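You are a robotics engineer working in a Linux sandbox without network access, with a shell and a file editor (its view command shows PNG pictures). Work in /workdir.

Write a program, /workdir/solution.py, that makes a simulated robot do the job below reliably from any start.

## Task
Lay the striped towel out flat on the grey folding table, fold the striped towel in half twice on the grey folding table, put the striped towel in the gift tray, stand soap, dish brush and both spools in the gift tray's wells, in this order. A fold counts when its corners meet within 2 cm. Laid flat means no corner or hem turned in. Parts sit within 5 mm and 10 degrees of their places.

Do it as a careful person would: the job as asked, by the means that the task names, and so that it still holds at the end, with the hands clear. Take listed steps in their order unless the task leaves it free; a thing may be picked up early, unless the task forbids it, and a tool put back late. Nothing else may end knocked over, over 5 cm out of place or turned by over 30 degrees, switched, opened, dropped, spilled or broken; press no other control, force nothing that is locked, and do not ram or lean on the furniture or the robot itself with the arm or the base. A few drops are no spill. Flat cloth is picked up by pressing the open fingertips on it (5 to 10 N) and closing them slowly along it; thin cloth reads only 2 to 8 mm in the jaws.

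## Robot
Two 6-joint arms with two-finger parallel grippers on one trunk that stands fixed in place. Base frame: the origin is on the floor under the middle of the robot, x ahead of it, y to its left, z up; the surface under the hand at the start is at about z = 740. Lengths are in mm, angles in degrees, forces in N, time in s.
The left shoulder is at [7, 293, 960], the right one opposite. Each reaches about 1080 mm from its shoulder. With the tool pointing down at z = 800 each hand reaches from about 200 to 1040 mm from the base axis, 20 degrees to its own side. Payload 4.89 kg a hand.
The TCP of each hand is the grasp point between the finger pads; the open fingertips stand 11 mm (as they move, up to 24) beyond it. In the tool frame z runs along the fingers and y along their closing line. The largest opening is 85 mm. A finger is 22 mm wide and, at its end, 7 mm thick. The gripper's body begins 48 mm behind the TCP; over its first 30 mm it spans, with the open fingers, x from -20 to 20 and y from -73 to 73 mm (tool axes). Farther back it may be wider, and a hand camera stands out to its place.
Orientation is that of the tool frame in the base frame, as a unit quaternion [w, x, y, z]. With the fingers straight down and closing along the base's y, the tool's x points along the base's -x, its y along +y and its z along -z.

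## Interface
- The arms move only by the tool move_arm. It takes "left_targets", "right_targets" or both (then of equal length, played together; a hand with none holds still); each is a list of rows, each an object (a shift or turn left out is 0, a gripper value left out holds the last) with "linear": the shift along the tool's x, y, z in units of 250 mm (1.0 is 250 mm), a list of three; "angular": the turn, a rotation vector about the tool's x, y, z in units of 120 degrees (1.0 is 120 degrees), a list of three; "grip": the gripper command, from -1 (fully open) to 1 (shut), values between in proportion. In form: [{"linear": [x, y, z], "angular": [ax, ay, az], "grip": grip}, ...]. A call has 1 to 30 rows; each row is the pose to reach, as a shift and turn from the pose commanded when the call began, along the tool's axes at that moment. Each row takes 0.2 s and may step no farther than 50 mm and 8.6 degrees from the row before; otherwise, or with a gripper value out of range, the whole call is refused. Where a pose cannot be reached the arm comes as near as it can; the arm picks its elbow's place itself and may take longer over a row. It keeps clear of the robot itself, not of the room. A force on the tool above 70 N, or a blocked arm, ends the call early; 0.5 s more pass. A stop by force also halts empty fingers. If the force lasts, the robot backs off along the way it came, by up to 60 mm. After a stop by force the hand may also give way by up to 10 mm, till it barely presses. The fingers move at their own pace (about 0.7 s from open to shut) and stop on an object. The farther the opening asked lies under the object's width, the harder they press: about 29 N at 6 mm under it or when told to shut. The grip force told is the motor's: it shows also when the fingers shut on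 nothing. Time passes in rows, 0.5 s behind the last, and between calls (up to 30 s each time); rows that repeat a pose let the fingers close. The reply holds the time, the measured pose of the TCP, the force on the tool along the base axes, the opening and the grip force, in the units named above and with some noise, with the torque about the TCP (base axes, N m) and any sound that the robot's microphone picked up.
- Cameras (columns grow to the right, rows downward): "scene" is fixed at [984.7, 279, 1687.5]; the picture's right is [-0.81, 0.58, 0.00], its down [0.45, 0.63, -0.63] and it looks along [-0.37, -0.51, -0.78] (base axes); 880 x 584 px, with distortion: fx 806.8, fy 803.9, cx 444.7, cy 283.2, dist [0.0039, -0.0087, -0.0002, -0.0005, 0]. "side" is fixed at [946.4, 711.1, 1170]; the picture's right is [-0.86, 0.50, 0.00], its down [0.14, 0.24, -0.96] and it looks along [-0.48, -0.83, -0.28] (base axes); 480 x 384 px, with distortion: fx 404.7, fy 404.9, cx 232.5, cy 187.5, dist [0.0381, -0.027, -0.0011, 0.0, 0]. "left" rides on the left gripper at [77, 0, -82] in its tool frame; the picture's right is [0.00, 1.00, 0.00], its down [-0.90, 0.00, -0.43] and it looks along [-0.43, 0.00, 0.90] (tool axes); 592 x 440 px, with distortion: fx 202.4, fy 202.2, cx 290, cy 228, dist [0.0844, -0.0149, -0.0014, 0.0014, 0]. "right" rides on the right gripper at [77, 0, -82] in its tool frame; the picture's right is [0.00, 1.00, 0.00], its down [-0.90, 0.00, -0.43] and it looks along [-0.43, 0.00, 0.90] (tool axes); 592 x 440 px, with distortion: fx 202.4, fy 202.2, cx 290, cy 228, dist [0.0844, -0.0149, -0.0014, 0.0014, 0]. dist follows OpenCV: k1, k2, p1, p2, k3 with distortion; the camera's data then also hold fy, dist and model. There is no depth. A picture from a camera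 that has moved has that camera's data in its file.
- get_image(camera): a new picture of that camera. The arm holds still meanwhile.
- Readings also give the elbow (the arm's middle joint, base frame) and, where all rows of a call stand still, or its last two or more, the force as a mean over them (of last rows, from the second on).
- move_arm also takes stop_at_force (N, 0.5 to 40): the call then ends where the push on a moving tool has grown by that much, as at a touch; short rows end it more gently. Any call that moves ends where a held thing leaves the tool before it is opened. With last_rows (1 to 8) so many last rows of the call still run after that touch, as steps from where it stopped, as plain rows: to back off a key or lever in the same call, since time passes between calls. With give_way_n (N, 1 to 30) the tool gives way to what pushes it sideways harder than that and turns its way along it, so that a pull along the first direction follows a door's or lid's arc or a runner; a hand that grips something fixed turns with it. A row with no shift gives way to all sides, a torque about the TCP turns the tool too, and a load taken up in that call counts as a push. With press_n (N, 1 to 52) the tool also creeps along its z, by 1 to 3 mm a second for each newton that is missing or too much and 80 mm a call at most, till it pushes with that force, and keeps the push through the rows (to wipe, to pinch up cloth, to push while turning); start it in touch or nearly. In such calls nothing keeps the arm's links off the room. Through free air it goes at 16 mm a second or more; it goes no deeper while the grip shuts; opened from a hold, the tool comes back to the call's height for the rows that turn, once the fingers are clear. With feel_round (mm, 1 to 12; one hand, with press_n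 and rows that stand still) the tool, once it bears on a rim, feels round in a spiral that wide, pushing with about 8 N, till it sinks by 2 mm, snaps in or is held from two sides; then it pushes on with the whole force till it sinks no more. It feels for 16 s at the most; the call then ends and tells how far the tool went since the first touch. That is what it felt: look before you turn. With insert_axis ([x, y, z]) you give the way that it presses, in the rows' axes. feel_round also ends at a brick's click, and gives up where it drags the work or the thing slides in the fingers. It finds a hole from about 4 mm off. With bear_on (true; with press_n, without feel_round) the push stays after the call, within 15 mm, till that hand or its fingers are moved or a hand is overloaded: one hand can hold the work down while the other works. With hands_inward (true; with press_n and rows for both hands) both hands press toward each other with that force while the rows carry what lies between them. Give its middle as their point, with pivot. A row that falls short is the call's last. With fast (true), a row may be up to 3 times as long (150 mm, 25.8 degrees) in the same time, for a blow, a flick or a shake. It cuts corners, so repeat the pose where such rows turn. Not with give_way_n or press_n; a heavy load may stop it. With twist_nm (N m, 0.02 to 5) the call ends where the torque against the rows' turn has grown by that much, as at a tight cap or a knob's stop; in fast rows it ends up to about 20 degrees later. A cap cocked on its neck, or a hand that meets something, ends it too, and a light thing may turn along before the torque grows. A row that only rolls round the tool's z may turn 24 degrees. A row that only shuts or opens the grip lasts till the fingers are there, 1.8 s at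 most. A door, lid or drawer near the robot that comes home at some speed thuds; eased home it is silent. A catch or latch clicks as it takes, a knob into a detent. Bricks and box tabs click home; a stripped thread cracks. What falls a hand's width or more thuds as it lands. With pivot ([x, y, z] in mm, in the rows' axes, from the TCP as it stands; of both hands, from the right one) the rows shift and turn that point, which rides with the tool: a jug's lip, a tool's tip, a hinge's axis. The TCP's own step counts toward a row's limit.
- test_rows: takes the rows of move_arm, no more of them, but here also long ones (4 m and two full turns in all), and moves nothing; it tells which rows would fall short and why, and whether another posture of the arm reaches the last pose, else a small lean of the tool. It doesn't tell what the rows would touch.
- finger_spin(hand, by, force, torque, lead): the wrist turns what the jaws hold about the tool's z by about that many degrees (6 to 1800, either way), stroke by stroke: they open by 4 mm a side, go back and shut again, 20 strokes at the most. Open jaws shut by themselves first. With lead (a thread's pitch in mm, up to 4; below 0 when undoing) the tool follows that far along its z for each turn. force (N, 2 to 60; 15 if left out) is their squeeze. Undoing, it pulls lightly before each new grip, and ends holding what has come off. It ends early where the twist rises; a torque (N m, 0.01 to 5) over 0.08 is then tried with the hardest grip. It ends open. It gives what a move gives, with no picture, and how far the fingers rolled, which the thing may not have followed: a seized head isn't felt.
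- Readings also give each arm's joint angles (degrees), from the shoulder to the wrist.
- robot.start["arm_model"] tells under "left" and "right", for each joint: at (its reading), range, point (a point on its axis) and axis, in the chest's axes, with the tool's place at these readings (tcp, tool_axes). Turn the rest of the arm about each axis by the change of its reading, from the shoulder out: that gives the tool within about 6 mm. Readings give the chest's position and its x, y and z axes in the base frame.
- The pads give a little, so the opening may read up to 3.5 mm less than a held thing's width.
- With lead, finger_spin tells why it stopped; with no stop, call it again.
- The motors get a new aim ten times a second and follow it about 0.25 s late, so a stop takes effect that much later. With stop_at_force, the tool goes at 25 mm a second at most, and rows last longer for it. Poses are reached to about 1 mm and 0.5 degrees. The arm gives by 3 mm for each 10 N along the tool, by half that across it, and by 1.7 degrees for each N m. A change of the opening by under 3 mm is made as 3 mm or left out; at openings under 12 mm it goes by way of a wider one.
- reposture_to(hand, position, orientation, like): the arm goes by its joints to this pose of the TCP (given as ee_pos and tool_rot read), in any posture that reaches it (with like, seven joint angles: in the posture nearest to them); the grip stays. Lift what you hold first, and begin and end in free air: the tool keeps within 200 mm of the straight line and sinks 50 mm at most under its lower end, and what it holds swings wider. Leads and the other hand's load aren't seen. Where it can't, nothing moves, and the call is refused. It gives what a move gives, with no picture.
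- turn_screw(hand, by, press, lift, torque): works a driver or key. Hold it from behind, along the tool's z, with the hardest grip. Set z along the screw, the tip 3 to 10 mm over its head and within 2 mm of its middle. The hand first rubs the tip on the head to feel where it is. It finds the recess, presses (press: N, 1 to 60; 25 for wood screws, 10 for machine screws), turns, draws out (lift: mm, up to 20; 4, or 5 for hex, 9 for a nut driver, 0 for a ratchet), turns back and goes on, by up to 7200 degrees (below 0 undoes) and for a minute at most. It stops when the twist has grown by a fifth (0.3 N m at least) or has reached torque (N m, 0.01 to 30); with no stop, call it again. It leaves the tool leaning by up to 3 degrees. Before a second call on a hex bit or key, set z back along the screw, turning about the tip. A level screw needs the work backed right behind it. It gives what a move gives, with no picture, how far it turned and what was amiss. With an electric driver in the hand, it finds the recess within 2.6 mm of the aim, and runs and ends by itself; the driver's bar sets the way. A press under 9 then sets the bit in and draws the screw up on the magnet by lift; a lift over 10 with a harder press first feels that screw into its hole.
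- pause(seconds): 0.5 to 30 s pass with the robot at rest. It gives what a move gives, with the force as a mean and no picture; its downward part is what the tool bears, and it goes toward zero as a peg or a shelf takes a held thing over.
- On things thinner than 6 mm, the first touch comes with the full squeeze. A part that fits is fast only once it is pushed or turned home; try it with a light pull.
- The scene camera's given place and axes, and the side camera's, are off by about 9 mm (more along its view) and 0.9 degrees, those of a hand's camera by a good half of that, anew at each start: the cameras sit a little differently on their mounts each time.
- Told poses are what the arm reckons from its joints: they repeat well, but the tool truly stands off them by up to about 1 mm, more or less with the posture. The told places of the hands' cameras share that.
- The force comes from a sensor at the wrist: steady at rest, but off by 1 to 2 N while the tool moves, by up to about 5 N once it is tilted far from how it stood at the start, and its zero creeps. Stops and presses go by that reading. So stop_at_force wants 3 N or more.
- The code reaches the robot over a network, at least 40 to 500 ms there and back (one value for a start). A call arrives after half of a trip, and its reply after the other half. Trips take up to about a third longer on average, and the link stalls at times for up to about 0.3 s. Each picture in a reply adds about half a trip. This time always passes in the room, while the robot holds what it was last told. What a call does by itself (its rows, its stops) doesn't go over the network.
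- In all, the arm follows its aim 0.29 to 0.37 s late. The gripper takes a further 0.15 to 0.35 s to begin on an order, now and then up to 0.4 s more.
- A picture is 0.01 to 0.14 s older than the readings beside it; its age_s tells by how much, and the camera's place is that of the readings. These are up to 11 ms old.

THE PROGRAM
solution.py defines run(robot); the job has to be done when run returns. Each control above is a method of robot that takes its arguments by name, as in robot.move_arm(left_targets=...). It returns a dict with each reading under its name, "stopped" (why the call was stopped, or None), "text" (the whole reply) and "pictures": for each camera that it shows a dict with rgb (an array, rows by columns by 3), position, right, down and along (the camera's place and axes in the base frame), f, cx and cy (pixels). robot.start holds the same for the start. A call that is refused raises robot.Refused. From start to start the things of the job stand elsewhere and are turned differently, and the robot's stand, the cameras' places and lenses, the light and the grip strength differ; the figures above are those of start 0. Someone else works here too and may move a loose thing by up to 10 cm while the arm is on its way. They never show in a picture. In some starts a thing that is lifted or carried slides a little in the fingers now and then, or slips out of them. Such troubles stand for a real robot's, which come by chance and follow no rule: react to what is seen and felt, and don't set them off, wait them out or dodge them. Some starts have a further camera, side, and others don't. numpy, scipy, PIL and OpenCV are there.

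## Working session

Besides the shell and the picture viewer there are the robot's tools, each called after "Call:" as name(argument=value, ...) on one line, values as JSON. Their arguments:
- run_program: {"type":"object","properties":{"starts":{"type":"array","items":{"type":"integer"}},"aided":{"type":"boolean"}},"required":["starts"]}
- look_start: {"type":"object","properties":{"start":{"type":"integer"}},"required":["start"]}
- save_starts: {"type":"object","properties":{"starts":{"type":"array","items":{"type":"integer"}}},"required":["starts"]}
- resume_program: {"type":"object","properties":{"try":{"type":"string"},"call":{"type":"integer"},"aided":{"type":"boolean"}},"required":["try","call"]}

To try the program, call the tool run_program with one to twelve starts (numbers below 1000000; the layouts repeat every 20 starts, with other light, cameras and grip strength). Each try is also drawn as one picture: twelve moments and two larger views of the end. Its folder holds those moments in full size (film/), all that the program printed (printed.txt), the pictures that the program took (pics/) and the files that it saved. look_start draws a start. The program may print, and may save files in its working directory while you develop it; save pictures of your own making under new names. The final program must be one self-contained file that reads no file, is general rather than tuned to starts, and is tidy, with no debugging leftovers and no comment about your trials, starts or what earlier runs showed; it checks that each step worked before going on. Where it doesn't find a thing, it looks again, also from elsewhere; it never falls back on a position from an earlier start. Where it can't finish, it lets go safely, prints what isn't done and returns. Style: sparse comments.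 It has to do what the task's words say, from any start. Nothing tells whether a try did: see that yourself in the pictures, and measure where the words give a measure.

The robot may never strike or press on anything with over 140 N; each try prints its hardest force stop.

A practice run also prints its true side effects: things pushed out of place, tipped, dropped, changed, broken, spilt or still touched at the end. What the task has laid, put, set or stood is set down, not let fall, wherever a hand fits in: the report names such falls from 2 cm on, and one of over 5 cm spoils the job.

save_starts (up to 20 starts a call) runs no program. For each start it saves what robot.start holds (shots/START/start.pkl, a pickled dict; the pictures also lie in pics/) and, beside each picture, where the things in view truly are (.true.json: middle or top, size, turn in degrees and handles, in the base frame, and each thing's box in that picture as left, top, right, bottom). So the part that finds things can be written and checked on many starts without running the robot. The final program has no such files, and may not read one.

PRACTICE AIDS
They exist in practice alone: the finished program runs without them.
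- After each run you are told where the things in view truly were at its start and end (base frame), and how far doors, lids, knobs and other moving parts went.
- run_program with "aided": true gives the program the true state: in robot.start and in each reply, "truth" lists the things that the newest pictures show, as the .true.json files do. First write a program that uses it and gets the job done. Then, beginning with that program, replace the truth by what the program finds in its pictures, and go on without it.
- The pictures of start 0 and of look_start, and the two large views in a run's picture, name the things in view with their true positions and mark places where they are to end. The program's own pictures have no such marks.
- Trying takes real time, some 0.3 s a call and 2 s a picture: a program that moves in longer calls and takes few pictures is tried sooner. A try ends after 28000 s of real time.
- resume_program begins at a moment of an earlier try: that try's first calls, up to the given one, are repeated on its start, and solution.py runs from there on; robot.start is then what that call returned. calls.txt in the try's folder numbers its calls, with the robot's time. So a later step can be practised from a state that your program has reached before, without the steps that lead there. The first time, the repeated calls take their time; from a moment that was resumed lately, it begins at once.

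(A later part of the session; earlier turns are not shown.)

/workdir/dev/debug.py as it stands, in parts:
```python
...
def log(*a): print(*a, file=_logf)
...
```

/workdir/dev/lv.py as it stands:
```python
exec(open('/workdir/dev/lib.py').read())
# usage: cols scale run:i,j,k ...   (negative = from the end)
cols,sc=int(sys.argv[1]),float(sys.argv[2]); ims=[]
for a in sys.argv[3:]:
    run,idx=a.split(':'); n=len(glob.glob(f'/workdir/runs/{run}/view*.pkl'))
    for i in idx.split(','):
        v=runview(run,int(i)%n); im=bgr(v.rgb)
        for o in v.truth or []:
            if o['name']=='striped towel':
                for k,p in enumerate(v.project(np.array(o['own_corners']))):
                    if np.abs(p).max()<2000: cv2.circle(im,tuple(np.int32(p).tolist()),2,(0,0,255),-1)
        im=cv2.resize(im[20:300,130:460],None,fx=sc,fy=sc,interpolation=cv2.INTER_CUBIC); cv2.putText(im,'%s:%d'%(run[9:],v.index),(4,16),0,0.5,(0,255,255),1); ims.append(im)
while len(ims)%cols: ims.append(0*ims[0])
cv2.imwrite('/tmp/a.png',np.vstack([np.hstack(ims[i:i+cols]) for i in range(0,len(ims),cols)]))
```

Call:
run_program(starts=[40,41,46,48,51,55,57,59,63,70,72,73], aided=true)

```text
start 40: the program ran to its end; ended at 648 s after 346 calls; force stops 0; side effects: none; picture: runs/044_start40/film.png
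truly, at the start (base frame, mm): striped towel middle [558.0, -15.0, 760.0], its own corners [[542.0, 93.0, 741.0], [626.0, -5.0, 741.0], [462.0, -39.0, 741.0], [627.0, 32.0, 744.0]], 19% lying open; grey folding table top [688.0, 53.0, 740.0], turned -90.0 degrees; gift tray top [508.0, -312.0, 745.0], turned -90.0 degrees; round soap middle [530.0, -500.0, 757.0], turned -119.0 degrees; dish brush middle [844.0, -483.0, 771.0], turned 74.0 degrees; yarn spool middle [667.0, -541.0, 765.0], turned -45.0 degrees; yarn spool middle [864.0, -356.0, 765.0], turned -21.0 degrees; gift tray middle [542.0, -312.0, 752.0], turned -90.0 degrees
truly, at the end (base frame, mm): striped towel middle [499.0, -311.0, 753.0], its own corners [[569.0, -227.0, 746.0], [554.0, -219.0, 746.0], [556.0, -213.0, 751.0], [557.0, -216.0, 750.0]], 22% lying open; grey folding table top [688.0, 53.0, 740.0], turned -90.0 degrees; gift tray top [502.0, -312.0, 745.0], turned -91.0 degrees; round soap middle [626.0, -230.0, 762.0], turned -120.0 degrees; dish brush middle [625.0, -300.0, 776.0], turned 74.0 degrees; yarn spool middle [622.0, -356.0, 770.0], turned -45.0 degrees; yarn spool middle [624.0, -412.0, 770.0], turned -23.0 degrees; gift tray middle [536.0, -313.0, 752.0], turned -91.0 degrees
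VARIANT 4
FLAT 287
F1 size [196.7 270.6] ang 89 true [[-12,-275,3],[-1,-264,4],[2,-1,1],[2,-9,1]] hem -1.0/0.89 -1.0/0.92 max 274
feel [2.02, 1.62, 1.62]
feel [1.62, 1.42, 1.62]
F1 size [196.5 269.5] ang 89 true [[-12,-274,3],[-1,-264,3],[2,-1,1],[2,-9,1]] hem 0.0/0.91 -0.5/0.93 max 274
F2 size [197.2 112.4] ang 94 true [[-16,4,1],[-6,-15,1],[1,-7,5],[-3,-6,5]] hem -5.5/0.91 -5.5/0.96 max 22
feel [3.42, 3.32, 3.12, 2.32]
felt [[10,-10,0],[-10,0,0],[-2,6,4],[0,4,3]] max 22 top 765 w 0.0 84.8
TRAY size [199.1 105.1] ang 90 true [[-14,5,6],[-6,-11,6],[0,-9,11],[-4,-8,10]] hem -8.0/0.95 -5.5/0.94 max 20
in bay [2.1 1.1]
feel [3.62, 3.22, 3.12, 2.42]
felt [[10,-8,0],[-6,0,0],[-3,6,5],[-2,3,4]] max 20 top 776 w 85.2 0.0
DONE 648

start 41: the program ran to its end; ended at 859 s after 404 calls; force stops 0; side effects: none; picture: runs/044_start41/film.png
truly, at the start (base frame, mm): striped towel middle [583.0, 37.0, 765.0], its own corners [[544.0, 165.0, 741.0], [637.0, 73.0, 741.0], [491.0, -15.0, 760.0], [664.0, 56.0, 741.0]], 21% lying open; grey folding table top [738.0, 103.0, 740.0], turned -90.0 degrees; gift tray top [558.0, -262.0, 745.0], turned -90.0 degrees; round soap middle [782.0, -384.0, 757.0], turned -3.0 degrees; dish brush middle [697.0, -489.0, 771.0], turned 167.0 degrees; yarn spool middle [510.0, -518.0, 765.0], turned 41.0 degrees; yarn spool middle [568.0, -479.0, 765.0], turned 11.0 degrees; gift tray middle [592.0, -262.0, 752.0], turned -90.0 degrees
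truly, at the end (base frame, mm): striped towel middle [477.0, 136.0, 747.0], its own corners [[452.0, -108.0, 742.0], [549.0, 234.0, 741.0], [429.0, 356.0, 745.0], [605.0, 84.0, 769.0]], 48% lying open; grey folding table top [738.0, 103.0, 740.0], turned -90.0 degrees; gift tray top [558.0, -262.0, 745.0], turned -90.0 degrees; round soap middle [782.0, -384.0, 757.0], turned -3.0 degrees; dish brush middle [697.0, -489.0, 771.0], turned 167.0 degrees; yarn spool middle [510.0, -518.0, 765.0], turned 41.0 degrees; yarn spool middle [568.0, -479.0, 765.0], turned 11.0 degrees; gift tray middle [592.0, -262.0, 752.0], turned -90.0 degrees
VARIANT 4
time cap

start 46: the program ran to its end; ended at 516 s after 299 calls; force stops 0; side effects: none; picture: runs/044_start46/film.png
truly, at the start (base frame, mm): striped towel middle [473.0, 77.0, 766.0], its own corners [[435.0, 194.0, 741.0], [527.0, 121.0, 741.0], [378.0, -21.0, 753.0], [488.0, 140.0, 786.0]], 21% lying open; grey folding table top [688.0, 103.0, 740.0], turned -90.0 degrees; gift tray top [508.0, -262.0, 745.0], turned -90.0 degrees; round soap middle [685.0, -525.0, 757.0], turned 175.0 degrees; dish brush middle [557.0, -495.0, 771.0], turned 165.0 degrees; yarn spool middle [424.0, -516.0, 765.0], turned 87.0 degrees; yarn spool middle [372.0, -435.0, 765.0], turned -117.0 degrees; gift tray middle [542.0, -262.0, 752.0], turned -90.0 degrees
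truly, at the end (base frame, mm): striped towel middle [507.0, -258.0, 751.0], its own corners [[578.0, -165.0, 746.0], [569.0, -161.0, 750.0], [572.0, -169.0, 750.0], [559.0, -169.0, 757.0]], 25% lying open; grey folding table top [688.0, 103.0, 740.0], turned -90.0 degrees; gift tray top [505.0, -262.0, 745.0], turned -90.0 degrees; round soap middle [629.0, -176.0, 762.0], turned 172.0 degrees; dish brush middle [629.0, -247.0, 776.0], turned 164.0 degrees; yarn spool middle [628.0, -360.0, 770.0], turned 86.0 degrees; yarn spool middle [627.0, -307.0, 770.0], turned -117.0 degrees; gift tray middle [539.0, -262.0, 752.0], turned -90.0 degrees
VARIANT 2
FLAT 164
F1 size [194.5 265.8] ang 90 true [[-1,-265,2],[0,-262,1],[-6,0,1],[-3,-2,9]] hem -1.0/0.90 -0.5/0.94 max 265
feel [1.62, 1.62, 1.92]
feel [1.72, 1.62, 1.62]
F1 size [194.6 265.8] ang 90 true [[0,-265,2],[0,-263,1],[-5,0,1],[-2,-2,9]] hem -0.5/0.93 -0.5/0.92 max 265
F2 size [195.  115.6] ang 91 true [[7,-22,1],[5,-12,3],[-5,3,1],[-5,-9,11]] hem -9.5/0.95 -9.5/0.96 max 27
feel [3.42, 3.32, 3.12, 2.32]
felt [[-11,6,0],[-2,4,2],[13,-5,0],[1,-6,11]] max 26 top 755 w 0.0 85.1
TRAY size [195.  117.9] ang 90 true [[-2,4,6],[3,-5,10],[-5,-2,10],[-6,-15,17]] hem -15.0/0.97 -16.0/0.96 max 22
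in bay [4.7 0.7]
feel [3.32, 3.12, 3.02, 2.22]
felt [[8,1,0],[0,5,4],[2,-3,4],[-10,-3,11]] max 22 top 767 w 85.1 0.0
DONE 516

start 48: the program ran to its end; ended at 324 s after 147 calls; force stops 0; side effects: none; picture: runs/044_start48/film.png
truly, at the start (base frame, mm): striped towel middle [596.0, 103.0, 760.0], its own corners [[502.0, 185.0, 741.0], [617.0, 165.0, 741.0], [560.0, 25.0, 741.0], [629.0, 169.0, 742.0]], 25% lying open; grey folding table top [738.0, 103.0, 740.0], turned -90.0 degrees; gift tray top [558.0, -262.0, 745.0], turned -90.0 degrees; round soap middle [700.0, -461.0, 757.0], turned 89.0 degrees; dish brush middle [625.0, -488.0, 771.0], turned 24.0 degrees; yarn spool middle [537.0, -507.0, 765.0], turned 150.0 degrees; yarn spool middle [459.0, -421.0, 765.0], turned 4.0 degrees; gift tray middle [592.0, -262.0, 752.0], turned -90.0 degrees
truly, at the end (base frame, mm): striped towel middle [612.0, 104.0, 747.0], its own corners [[741.0, 117.0, 741.0], [648.0, 220.0, 743.0], [653.0, 220.0, 741.0], [639.0, 136.0, 741.0]], 35% lying open; grey folding table top [738.0, 103.0, 740.0], turned -90.0 degrees; gift tray top [558.0, -262.0, 745.0], turned -90.0 degrees; round soap middle [700.0, -461.0, 757.0], turned 89.0 degrees; dish brush middle [625.0, -488.0, 771.0], turned 24.0 degrees; yarn spool middle [537.0, -507.0, 765.0], turned 150.0 degrees; yarn spool middle [459.0, -421.0, 765.0], turned 4.0 degrees; folded baby jumper middle [574.0, 655.0, 802.0], turned -90.0 degrees; folded baby jumper middle [574.0, 651.0, 777.0], turned -89.0 degrees; folded baby jumper middle [578.0, 655.0, 752.0], turned -91.0 degrees; gift tray middle [592.0, -262.0, 752.0], turned -90.0 degrees
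VARIANT 2
FLAT 209
F1 size [195.1 265.7] ang 90 true [[-1,-3,1],[0,-2,5],[-1,-267,2],[-4,-269,1]] hem -4.5/0.90 -4.5/0.92 max 267
feel [1.92, 2.32, 2.42]
feel [2.12, 1.92, 2.02]
F1 size [195. 264.] ang 90 true [[-2,-1,1],[0,0,5],[-1,-265,2],[-4,-267,1]] hem -2.0/0.93 -2.5/0.92 max 267
F2 size [222.6 196.1] ang 92 true [[-107,9,1],[-1,-81,3],[-1,-76,1],[-85,-92,1]] hem 4.5/0.34 -38.5/0.37 max 139

start 51: the program ran to its end; ended at 287 s after 149 calls; force stops 0; side effects: towel is still touched; picture: runs/044_start51/film.png
truly, at the start (base frame, mm): striped towel middle [518.0, 6.0, 762.0], its own corners [[488.0, 132.0, 741.0], [568.0, 45.0, 741.0], [446.0, -28.0, 750.0], [547.0, 80.0, 774.0]], 25% lying open; grey folding table top [688.0, 103.0, 740.0], turned -90.0 degrees; gift tray top [508.0, -262.0, 745.0], turned -90.0 degrees; round soap middle [736.0, -474.0, 757.0], turned -164.0 degrees; dish brush middle [517.0, -532.0, 771.0], turned -169.0 degrees; yarn spool middle [383.0, -456.0, 765.0], turned 178.0 degrees; yarn spool middle [502.0, -453.0, 765.0], turned -135.0 degrees; gift tray middle [542.0, -262.0, 752.0], turned -90.0 degrees
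truly, at the end (base frame, mm): striped towel middle [577.0, 74.0, 760.0], its own corners [[529.0, 105.0, 742.0], [532.0, 108.0, 741.0], [630.0, 167.0, 741.0], [615.0, 170.0, 745.0]], 18% lying open; grey folding table top [688.0, 103.0, 740.0], turned -90.0 degrees; gift tray top [508.0, -262.0, 745.0], turned -90.0 degrees; round soap middle [736.0, -474.0, 757.0], turned -164.0 degrees; dish brush middle [517.0, -532.0, 771.0], turned -169.0 degrees; yarn spool middle [383.0, -456.0, 765.0], turned 178.0 degrees; yarn spool middle [502.0, -453.0, 765.0], turned -135.0 degrees; gift tray middle [542.0, -262.0, 752.0], turned -90.0 degrees
truly, parts that move: right window handle turns from 0 (shut) to 90 (open) degrees: 0 at the start, 0 to 0 on the way, 0 at the end
VARIANT 0
FLAT 154
F1 size [195.2 266.6] ang 90 true [[1,-268,8],[1,-263,3],[-4,3,1],[-3,-2,9]] hem -1.0/0.86 -1.5/0.95 max 271
feel [1.52, 1.82, 1.22]
feel [1.12, 1.42, 1.42]
F1 size [194.1 266. ] ang 90 true [[1,-268,7],[1,-263,3],[-2,3,1],[-2,-2,8]] hem -1.0/0.92 -1.0/0.95 max 271
F2 size [147.2 121.1] ang 108 true [[-50,-112,2],[-46,-110,1],[-2,-7,1],[1,-16,10]] hem -15.0/0.55 -12.5/0.47 max 116
feel [1.32, 1.42, 3.92, 5.72]
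felt [[-48,-32,1],[-44,-30,0],[54,30,0],[38,32,4]] max 119 top 815 w 0.0 84.9
no clear way for the hands

start 55: the program ran to its end; ended at 747 s after 417 calls; force stops 0; side effects: none; picture: runs/044_start55/film.png
truly, at the start (base frame, mm): striped towel middle [533.0, 42.0, 762.0], its own corners [[499.0, 159.0, 741.0], [579.0, 83.0, 741.0], [474.0, 18.0, 754.0], [602.0, 44.0, 741.0]], 22% lying open; grey folding table top [688.0, 103.0, 740.0], turned -90.0 degrees; gift tray top [508.0, -262.0, 745.0], turned -90.0 degrees; round soap middle [512.0, -527.0, 757.0], turned 50.0 degrees; dish brush middle [812.0, -272.0, 771.0], turned 70.0 degrees; yarn spool middle [606.0, -437.0, 765.0], turned 139.0 degrees; yarn spool middle [778.0, -389.0, 765.0], turned -159.0 degrees; gift tray middle [542.0, -262.0, 752.0], turned -90.0 degrees
truly, at the end (base frame, mm): striped towel middle [561.0, 136.0, 744.0], its own corners [[428.0, 224.0, 746.0], [436.0, 231.0, 752.0], [692.0, 232.0, 741.0], [678.0, 198.0, 741.0]], 51% lying open; grey folding table top [688.0, 103.0, 740.0], turned -90.0 degrees; gift tray top [508.0, -262.0, 745.0], turned -90.0 degrees; round soap middle [512.0, -527.0, 757.0], turned 50.0 degrees; dish brush middle [812.0, -272.0, 771.0], turned 70.0 degrees; yarn spool middle [606.0, -437.0, 765.0], turned 139.0 degrees; yarn spool middle [778.0, -389.0, 765.0], turned -159.0 degrees; gift tray middle [542.0, -262.0, 752.0], turned -90.0 degrees
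VARIANT 1
FLAT 695
F1 size [193.8 266.2] ang 90 true [[-10,-268,6],[-1,-260,11],[1,-4,1],[-33,-18,1]] hem 0.5/0.85 0.5/0.86 max 264
feel [2.22, 2.42, 2.22]
no clear way for the hands

start 57: the program ran to its end; ended at 321 s after 160 calls; force stops 0; side effects: none; picture: runs/044_start57/film.png
truly, at the start (base frame, mm): striped towel middle [540.0, 113.0, 763.0], its own corners [[469.0, 184.0, 741.0], [582.0, 148.0, 741.0], [451.0, 70.0, 743.0], [585.0, 175.0, 741.0]], 22% lying open; grey folding table top [688.0, 103.0, 740.0], turned -90.0 degrees; gift tray top [508.0, -262.0, 745.0], turned -90.0 degrees; round soap middle [803.0, -473.0, 757.0], turned 96.0 degrees; dish brush middle [398.0, -433.0, 771.0], turned -113.0 degrees; yarn spool middle [434.0, -534.0, 765.0], turned -162.0 degrees; yarn spool middle [574.0, -427.0, 765.0], turned -30.0 degrees; gift tray middle [542.0, -262.0, 752.0], turned -90.0 degrees
truly, at the end (base frame, mm): striped towel middle [562.0, 137.0, 743.0], its own corners [[429.0, 232.0, 747.0], [431.0, 232.0, 741.0], [696.0, 229.0, 741.0], [691.0, 228.0, 749.0]], 51% lying open; grey folding table top [688.0, 103.0, 740.0], turned -90.0 degrees; gift tray top [508.0, -262.0, 745.0], turned -90.0 degrees; round soap middle [803.0, -473.0, 757.0], turned 96.0 degrees; dish brush middle [398.0, -433.0, 771.0], turned -113.0 degrees; yarn spool middle [434.0, -534.0, 765.0], turned -162.0 degrees; yarn spool middle [574.0, -427.0, 765.0], turned -30.0 degrees; gift tray middle [542.0, -262.0, 752.0], turned -90.0 degrees
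VARIANT 3
FLAT 262
F1 size [194.2 266.8] ang 91 true [[1,-267,8],[1,-266,1],[-6,0,1],[-7,-5,9]] hem -1.5/0.84 -2.0/0.95 max 267
feel [1.92, 2.02, 1.82]
no clear way for the hands

start 59: the program ran to its end; ended at 226 s after 114 calls; force stops 0; side effects: none; picture: runs/044_start59/film.png
truly, at the start (base frame, mm): striped towel middle [452.0, 37.0, 768.0], its own corners [[454.0, 162.0, 741.0], [524.0, 59.0, 741.0], [373.0, 9.0, 742.0], [501.0, 83.0, 768.0]], 19% lying open; grey folding table top [638.0, 53.0, 740.0], turned -90.0 degrees; gift tray top [458.0, -312.0, 745.0], turned -90.0 degrees; round soap middle [720.0, -322.0, 757.0], turned 5.0 degrees; dish brush middle [431.0, -585.0, 771.0], turned -59.0 degrees; yarn spool middle [496.0, -473.0, 765.0], turned -112.0 degrees; yarn spool middle [581.0, -494.0, 765.0], turned 9.0 degrees; gift tray middle [492.0, -312.0, 752.0], turned -90.0 degrees
truly, at the end (base frame, mm): striped towel middle [561.0, 87.0, 742.0], its own corners [[694.0, 180.0, 742.0], [692.0, 183.0, 741.0], [426.0, 179.0, 742.0], [430.0, 183.0, 743.0]], 51% lying open; grey folding table top [638.0, 53.0, 740.0], turned -90.0 degrees; gift tray top [458.0, -312.0, 745.0], turned -90.0 degrees; round soap middle [720.0, -322.0, 757.0], turned 5.0 degrees; dish brush middle [431.0, -585.0, 771.0], turned -59.0 degrees; yarn spool middle [496.0, -473.0, 765.0], turned -112.0 degrees; yarn spool middle [581.0, -494.0, 765.0], turned 9.0 degrees; gift tray middle [492.0, -312.0, 752.0], turned -90.0 degrees
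VARIANT 5
FLAT 174
F1 size [196. 266.] ang 90 true [[-3,-1,2],[0,-3,1],[-4,-269,1],[0,-265,1]] hem -2.0/0.90 -3.0/0.91 max 268
feel [2.12, 2.52, 2.32]
no clear way for the hands

start 63: the program ran to its end; ended at 783 s after 433 calls; force stops 0; side effects: none; picture: runs/044_start63/film.png
truly, at the start (base frame, mm): striped towel middle [665.0, 1.0, 764.0], its own corners [[622.0, 120.0, 741.0], [712.0, 42.0, 741.0], [582.0, -105.0, 763.0], [713.0, 42.0, 743.0]], 25% lying open; grey folding table top [788.0, 103.0, 740.0], turned -90.0 degrees; gift tray top [608.0, -262.0, 745.0], turned -90.0 degrees; round soap middle [809.0, -458.0, 757.0], turned 72.0 degrees; dish brush middle [586.0, -489.0, 771.0], turned -163.0 degrees; yarn spool middle [506.0, -483.0, 765.0], turned -162.0 degrees; yarn spool middle [728.0, -487.0, 765.0], turned -148.0 degrees; gift tray middle [642.0, -262.0, 752.0], turned -90.0 degrees
truly, at the end (base frame, mm): striped towel middle [604.0, -262.0, 753.0], its own corners [[658.0, -169.0, 761.0], [666.0, -176.0, 747.0], [663.0, -162.0, 746.0], [648.0, -160.0, 748.0]], 23% lying open; grey folding table top [788.0, 103.0, 740.0], turned -90.0 degrees; gift tray top [604.0, -262.0, 745.0], turned -90.0 degrees; round soap middle [727.0, -177.0, 762.0], turned 72.0 degrees; dish brush middle [727.0, -244.0, 776.0], turned -164.0 degrees; yarn spool middle [726.0, -307.0, 770.0], turned -162.0 degrees; yarn spool middle [726.0, -359.0, 770.0], turned -147.0 degrees; gift tray middle [638.0, -262.0, 752.0], turned -90.0 degrees
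VARIANT 5
FLAT 432
F1 size [195. 266.] ang 90 true [[-5,-2,16],[-1,-3,1],[-3,-269,3],[-2,-261,3]] hem -0.5/0.84 -1.5/0.92 max 267
feel [1.42, 1.32, 1.12]
feel [0.92, 0.82, 1.12]
F1 size [195. 267.] ang 90 true [[-4,-1,14],[-1,-3,1],[-3,-269,2],[-2,-261,2]] hem -0.5/0.89 -1.5/0.92 max 268
F2 size [193.3 117.4] ang 88 true [[-1,-9,18],[-8,-1,3],[3,-2,1],[4,-16,2]] hem -7.0/0.90 -6.5/0.93 max 19
feel [3.12, 2.62, 2.52, 2.12]
felt [[0,-1,14],[6,-7,2],[4,4,0],[-10,4,1]] max 19 top 762 w 0.0 85.3
TRAY size [197.3 113.4] ang 89 true [[-4,-12,21],[-11,-4,7],[2,-8,6],[4,-23,8]] hem -13.0/0.89 -13.5/0.92 max 23
in bay [ 2.1 -0.4]
feel [2.92, 2.92, 2.82, 1.92]
felt [[-1,-2,15],[7,-9,1],[4,5,0],[-11,7,2]] max 24 top 774 w 85.3 0.0
DONE 783

start 70: the program ran to its end; ended at 140 s after 72 calls; force stops 0; side effects: none; picture: runs/044_start70/film.png
truly, at the start (base frame, mm): striped towel middle [679.0, 23.0, 763.0], its own corners [[588.0, 102.0, 741.0], [705.0, 79.0, 741.0], [634.0, -40.0, 750.0], [679.0, 105.0, 749.0]], 24% lying open; grey folding table top [788.0, 103.0, 740.0], turned -90.0 degrees; gift tray top [608.0, -262.0, 745.0], turned -90.0 degrees; round soap middle [721.0, -455.0, 757.0], turned -1.0 degrees; dish brush middle [634.0, -451.0, 771.0], turned 141.0 degrees; yarn spool middle [475.0, -424.0, 765.0], turned 78.0 degrees; yarn spool middle [817.0, -415.0, 765.0], turned 93.0 degrees; gift tray middle [642.0, -262.0, 752.0], turned -90.0 degrees
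truly, at the end (base frame, mm): striped towel middle [676.0, 97.0, 743.0], its own corners [[529.0, 274.0, 758.0], [591.0, -108.0, 741.0], [744.0, -59.0, 742.0], [778.0, 303.0, 746.0]], 89% lying open; grey folding table top [788.0, 103.0, 740.0], turned -90.0 degrees; gift tray top [608.0, -262.0, 745.0], turned -90.0 degrees; round soap middle [721.0, -455.0, 757.0], turned -1.0 degrees; dish brush middle [634.0, -451.0, 771.0], turned 141.0 degrees; yarn spool middle [475.0, -424.0, 765.0], turned 78.0 degrees; yarn spool middle [817.0, -415.0, 765.0], turned 93.0 degrees; yellow baby jumper middle [978.0, 479.0, 765.0], its own corners (two of the hem, then the upper outer ends) [[937.0, 550.0, 742.0], [1044.0, 368.0, 745.0], [1029.0, 508.0, 744.0], [1021.0, 507.0, 741.0]], the middle of its top edge [1015.0, 535.0, 755.0], 21% lying open; gift tray middle [642.0, -262.0, 752.0], turned -90.0 degrees
VARIANT 3
no clear way for the hands

start 72: the program ran to its end; ended at 255 s after 148 calls; force stops 0; side effects: none; picture: runs/044_start72/film.png
truly, at the start (base frame, mm): striped towel middle [501.0, -56.0, 761.0], its own corners [[408.0, 29.0, 741.0], [539.0, 2.0, 741.0], [439.0, -143.0, 742.0], [522.0, 18.0, 744.0]], 22% lying open; grey folding table top [738.0, 53.0, 740.0], turned -90.0 degrees; gift tray top [558.0, -312.0, 745.0], turned -90.0 degrees; round soap middle [745.0, -512.0, 757.0], turned -103.0 degrees; dish brush middle [447.0, -489.0, 771.0], turned 93.0 degrees; yarn spool middle [525.0, -550.0, 765.0], turned -8.0 degrees; yarn spool middle [859.0, -541.0, 765.0], turned -146.0 degrees; gift tray middle [592.0, -312.0, 752.0], turned -90.0 degrees
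truly, at the end (base frame, mm): striped towel middle [587.0, 87.0, 742.0], its own corners [[452.0, 181.0, 743.0], [457.0, 180.0, 741.0], [722.0, 180.0, 744.0], [718.0, 181.0, 746.0]], 52% lying open; grey folding table top [738.0, 53.0, 740.0], turned -90.0 degrees; gift tray top [558.0, -312.0, 745.0], turned -90.0 degrees; round soap middle [745.0, -512.0, 757.0], turned -103.0 degrees; dish brush middle [447.0, -489.0, 771.0], turned 93.0 degrees; yarn spool middle [525.0, -550.0, 765.0], turned -8.0 degrees; yarn spool middle [859.0, -541.0, 765.0], turned -146.0 degrees; gift tray middle [592.0, -312.0, 752.0], turned -90.0 degrees
VARIANT 0
FLAT 206
F1 size [194.2 266. ] ang 91 true [[0,-268,2],[0,-263,1],[-4,2,4],[-3,-2,6]] hem -2.0/0.81 -2.0/0.95 max 270
feel [1.52, 1.12, 1.32]
no clear way for the hands

start 73: the program ran to its end; ended at 536 s after 283 calls; force stops 0; side effects: none; picture: runs/044_start73/film.png
truly, at the start (base frame, mm): striped towel middle [611.0, -18.0, 767.0], its own corners [[547.0, 82.0, 741.0], [664.0, 14.0, 741.0], [549.0, -84.0, 741.0], [647.0, 41.0, 747.0]], 18% lying open; grey folding table top [738.0, 3.0, 740.0], turned -90.0 degrees; gift tray top [558.0, -362.0, 745.0], turned -90.0 degrees; round soap middle [837.0, -449.0, 757.0], turned -93.0 degrees; dish brush middle [895.0, -533.0, 771.0], turned 164.0 degrees; yarn spool middle [729.0, -585.0, 765.0], turned -127.0 degrees; yarn spool middle [602.0, -597.0, 765.0], turned 14.0 degrees; gift tray middle [592.0, -362.0, 752.0], turned -90.0 degrees
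truly, at the end (base frame, mm): striped towel middle [554.0, -359.0, 753.0], its own corners [[606.0, -262.0, 746.0], [622.0, -273.0, 746.0], [623.0, -272.0, 747.0], [610.0, -266.0, 758.0]], 23% lying open; grey folding table top [738.0, 3.0, 740.0], turned -90.0 degrees; gift tray top [555.0, -362.0, 745.0], turned -90.0 degrees; round soap middle [678.0, -276.0, 762.0], turned -93.0 degrees; dish brush middle [679.0, -346.0, 776.0], turned 164.0 degrees; yarn spool middle [678.0, -459.0, 770.0], turned -126.0 degrees; yarn spool middle [679.0, -407.0, 770.0], turned 13.0 degrees; gift tray middle [589.0, -362.0, 752.0], turned -90.0 degrees
VARIANT 1
FLAT 171
F1 size [195.  265.6] ang 90 true [[1,-268,3],[-2,-265,1],[-5,0,1],[0,-2,8]] hem -1.5/0.91 -1.5/0.97 max 268
feel [1.72, 1.82, 1.62]
feel [1.52, 1.62, 1.52]
F1 size [195.4 265.4] ang 90 true [[0,-267,2],[-2,-264,1],[-5,1,1],[0,-1,8]] hem -1.0/0.96 -0.5/0.95 max 268
F2 size [194.3 115.2] ang 89 true [[-3,-10,1],[-8,3,1],[-7,3,3],[0,-11,13]] hem -9.5/0.92 -9.5/0.97 max 20
feel [3.72, 3.12, 3.42, 2.22]
felt [[-6,2,0],[8,-3,0],[6,-3,2],[-8,5,12]] max 21 top 758 w 0.0 84.8
TRAY size [200. 107.] ang 90 true [[-2,-13,6],[-12,3,6],[-11,4,7],[-6,-9,18]] hem -9.0/0.98 -9.5/0.95 max 19
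in bay [4.5 2. ]
feel [3.72, 3.22, 3.42, 2.52]
felt [[-9,6,0],[7,-5,0],[8,-4,1],[-5,2,12]] max 20 top 774 w 59.2 0.0
DONE 535
```

```bash
cd /workdir; cat > dev/f2.py <<'EOF'
import sys,re,glob,numpy as np
for run in sys.argv[1:]:
  for d in sorted(glob.glob('/workdir/runs/%s*'%run)):
    T=open(d+'/log.txt').read()
    if 'TOWEL F2' not in T: continue
    T=T[T.rindex('TOWEL F1'):]
    var=re.findall(r'VARIANT (\d+)',open(d+'/printed.txt').read())
    print(d.split('/')[-1],var, re.findall(r' w([\d.]+) r .* w([\d.]+)',T[:T.index('TOWEL F2')])[3:-5].__repr__().replace("'",'').replace(' ',''))
    F=np.array(eval(re.search(r'TOWEL F1 (\[\[.*?\]\])',T).group(1)))
    for m in re.finditer(r'TOWEL (?:\d+s )?(pinched|hanging|laid|F2|stow pinched|stow down|TRAY) (\[\[.*?\]\])',T):
        C=np.array(eval(m.group(2)))
        print('    %-12s'%m.group(1),(C-F).tolist().__repr__().replace(' ','') if m.group(1)=='pinched' else (C-np.r_[C[:,:2].mean(0),C[:,2].min()]).round().astype(int).tolist().__repr__().replace(' ',''))
EOF
python3 dev/f2.py 044; python3 dev/f2.py 031 | grep -A2 start | cut -c1-150; cat dev/e10.py
```

```text
044_start40 ['4'] [(13.6,13.2),(80.4,80.0),(80.4,80.0),(82.4,82.0),(8.4,6.8),(6.8,5.2),(6.8,4.8)]
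    pinched      [[56,3,0],[56,-1,1],[-52,7,1],[-45,4,0]]
    laid         [[11,-10,0],[-9,0,0],[-2,6,4],[0,4,4]]
    F2           [[11,-10,0],[-9,0,0],[-2,6,4],[0,4,4]]
    stow pinched [[12,-10,0],[-8,-1,0],[-4,7,5],[0,4,4]]
    stow down    [[11,-8,0],[-5,0,0],[-3,6,4],[-2,3,3]]
    TRAY         [[11,-8,0],[-5,0,0],[-3,6,5],[-2,2,4]]
044_start46 ['2'] [(5.8,6.7),(5.1,5.8),(5.1,5.8)]
    pinched      [[43,1,1],[41,0,0],[-30,-2,0],[-36,-1,0]]
    laid         [[-11,6,0],[-2,4,2],[13,-5,0],[1,-5,10]]
    F2           [[-12,6,0],[-2,4,2],[13,-5,0],[1,-6,10]]
    stow pinched [[-11,6,0],[-1,4,3],[13,-4,1],[-1,-5,12]]
    stow down    [[9,1,0],[-1,5,4],[3,-3,4],[-10,-4,12]]
    TRAY         [[8,0,0],[0,6,4],[2,-2,4],[-10,-4,11]]
044_start48 ['2'] [(10.8,9.2),(10.0,8.8),(10.4,8.8)]
    pinched      [[-35,2,0],[-35,1,0],[36,2,0],[37,2,0]]
    laid         [[71,-56,0],[-22,47,2],[-17,47,0],[-31,-37,0]]
    F2           [[71,-56,0],[-22,47,2],[-17,47,0],[-31,-37,0]]
044_start51 ['0'] [(8.4,6.5)]
    pinched      [[29,0,-1],[29,1,0],[-28,-1,0],[-29,-1,1]]
    F2           [[-41,-40,1],[-40,-36,0],[45,38,0],[35,38,9]]
044_start63 ['5'] [(8.2,6.1),(7.5,4.8),(7.1,4.8)]
    pinched      [[-35,4,-3],[-33,0,0],[44,5,-1],[39,1,1]]
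    laid         [[-2,0,16],[6,-8,2],[5,4,0],[-9,4,1]]
    F2           [[-2,0,17],[6,-8,2],[5,4,0],[-9,4,1]]
    stow pinched [[0,0,13],[5,-7,2],[5,3,0],[-9,4,1]]
    stow down    [[1,-3,19],[7,-7,1],[4,5,0],[-11,6,3]]
    TRAY         [[-1,-2,15],[7,-9,1],[4,4,0],[-11,6,2]]
044_start73 ['1'] [(13.5,12.5),(80.5,80.5),(80.5,80.5),(81.5,82.0),(7.2,6.5),(6.0,6.0),(6.0,6.0)]
    pinched      [[50,-1,0],[50,-1,0],[-41,-4,0],[-50,-4,1]]
    laid         [[-6,1,0],[8,-4,0],[7,-3,2],[-8,5,11]]
    F2           [[-6,2,0],[7,-4,0],[7,-2,2],[-7,4,12]]
    stow pinched [[-6,1,0],[7,-4,0],[7,-2,1],[-8,4,13]]
    stow down    [[-9,6,0],[7,-4,0],[8,-3,1],[-5,2,12]]
    TRAY         [[-9,6,0],[7,-4,0],[8,-3,1],[-5,2,12]]
031_start0 [] [(66.5,66.5),(6.5,4.4),(6.0,3.6),(4.8,3.2),(24.0,24.5)]
    pinched      [[-28,3,0],[-31,1,0],[32,0,0],[32,0,0]]
    hanging      [[2,0,1],[15,-1,14],[-11,3,4],[-7,-1,0]]
--
031_start1 [] [(67.6,67.6),(5.3,5.5),(5.3,3.7),(4.4,3.7),(24.4,24.4)]
    pinched      [[34,3,0],[33,3,0],[-27,0,0],[-29,0,-1]]
    hanging      [[-8,6,0],[-5,3,2],[5,-8,0],[8,0,16]]
--
031_start11 [] [(67.2,67.2),(5.3,3.6),(4.8,3.1),(4.8,3.1),(23.5,24.4)]
    pinched      [[34,1,0],[34,1,0],[-30,0,0],[-30,0,1]]
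    hanging      [[-6,4,0],[-20,-2,7],[22,4,15],[4,-6,12]]
--
031_start12 [] [(68.0,68.0),(4.0,7.3),(4.0,3.5),(4.0,3.5),(24.0,24.4)]
    pinched      [[34,3,0],[34,3,0],[-26,0,0],[-30,0,0]]
    hanging      [[-12,6,10],[-15,-2,0],[12,-4,5],[16,-2,17]]
--
031_start3 [] [(68.0,68.0),(6.3,4.0),(4.4,4.0),(4.4,3.6),(24.4,23.5)]
    pinched      [[30,0,0],[31,0,0],[-30,1,0],[-28,0,0]]
    hanging      [[-5,-11,0],[-8,-4,13],[9,10,31],[4,4,27]]
--
031_start6 [] [(67.7,68.0),(4.3,8.8),(4.3,3.6),(4.3,3.6),(24.5,23.6)]
    pinched      [[33,5,0],[33,4,0],[-36,5,0],[-41,3,0]]
    hanging      [[-12,9,13],[-12,-3,0],[6,0,23],[18,-5,23]]
--
031_start8 [] [(67.7,67.7),(4.0,4.0),(4.0,3.6),(4.0,3.6),(24.0,23.6)]
    pinched      [[33,1,0],[33,1,0],[-37,5,1],[-34,1,-1]]
    hanging      [[-8,6,5],[-2,0,0],[-4,-2,8],[13,-5,18]]
def tuck(rig):
    rig.move({"left": moved(rig.aim["left"])})
    C3 = tw(rig); C = C3[:, :2]
    d = np.linalg.norm(C[:, None] - C, axis=2); i = int(np.argmin(d.sum(1)))
    a, b, o = C[(i + 1) % 4], C[(i + 3) % 4], C[(i + 2) % 4]
    hem, side = (a, b) if i % 2 == 0 else (b, a)
    I = min((hem + s * 265 * unit(vec(-(o - hem)[1], (o - hem)[0]) if False else side - o) * 0 + (side - o) for s in (1,)), key=lambda p: 0)
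    return i, I, C[i], o, C3[i, 2]
def run(robot):
    job, rig = resumed(robot, "031")
    for f in (2, 4, 8, 2, 4, 15):
        job.see_towel(); i, I, T, o, z = tuck(rig); n = unit(T - I); size = length(T - I)
        say("tuck", i, (T - I).round(), "z", z, "next force", f)
        if size < 8: break
        s = (size / 2 + 15) * n
        job.stroke([I + 0.5 * (T - I) + 8 * n, o + 14 * unit(I - o)], [s, s], f)
    job.see_towel(); i, I, T, o, z = tuck(rig); say("tuck", i, (T - I).round(), "z", z)
```

```bash
cd /workdir; for s in 40 46 63 73; do grep -A8 "TOWEL F2" runs/044_start$s/log.txt | grep "look" | awk '{printf "%s,",$3}' | sed "s/^/044_start$s:/; s/,$/ /"; done > /tmp/args; for s in 40 46 63 73; do grep -A8 "TOWEL TRAY" runs/044_start$s/log.txt | grep "look" | awk '{printf "%s,",$3}' | sed "s/^/044_start$s:/; s/,$/ /"; done >> /tmp/args; cat /tmp/args; python3 dev/lv.py 4 1.3 $(cat /tmp/args)
```

```text
044_start40:50,51 044_start46:41,42 044_start63:74,75 044_start73:37,38 044_start40:53,54 044_start46:44,45 044_start63:77,78 044_start73:40,41 
```

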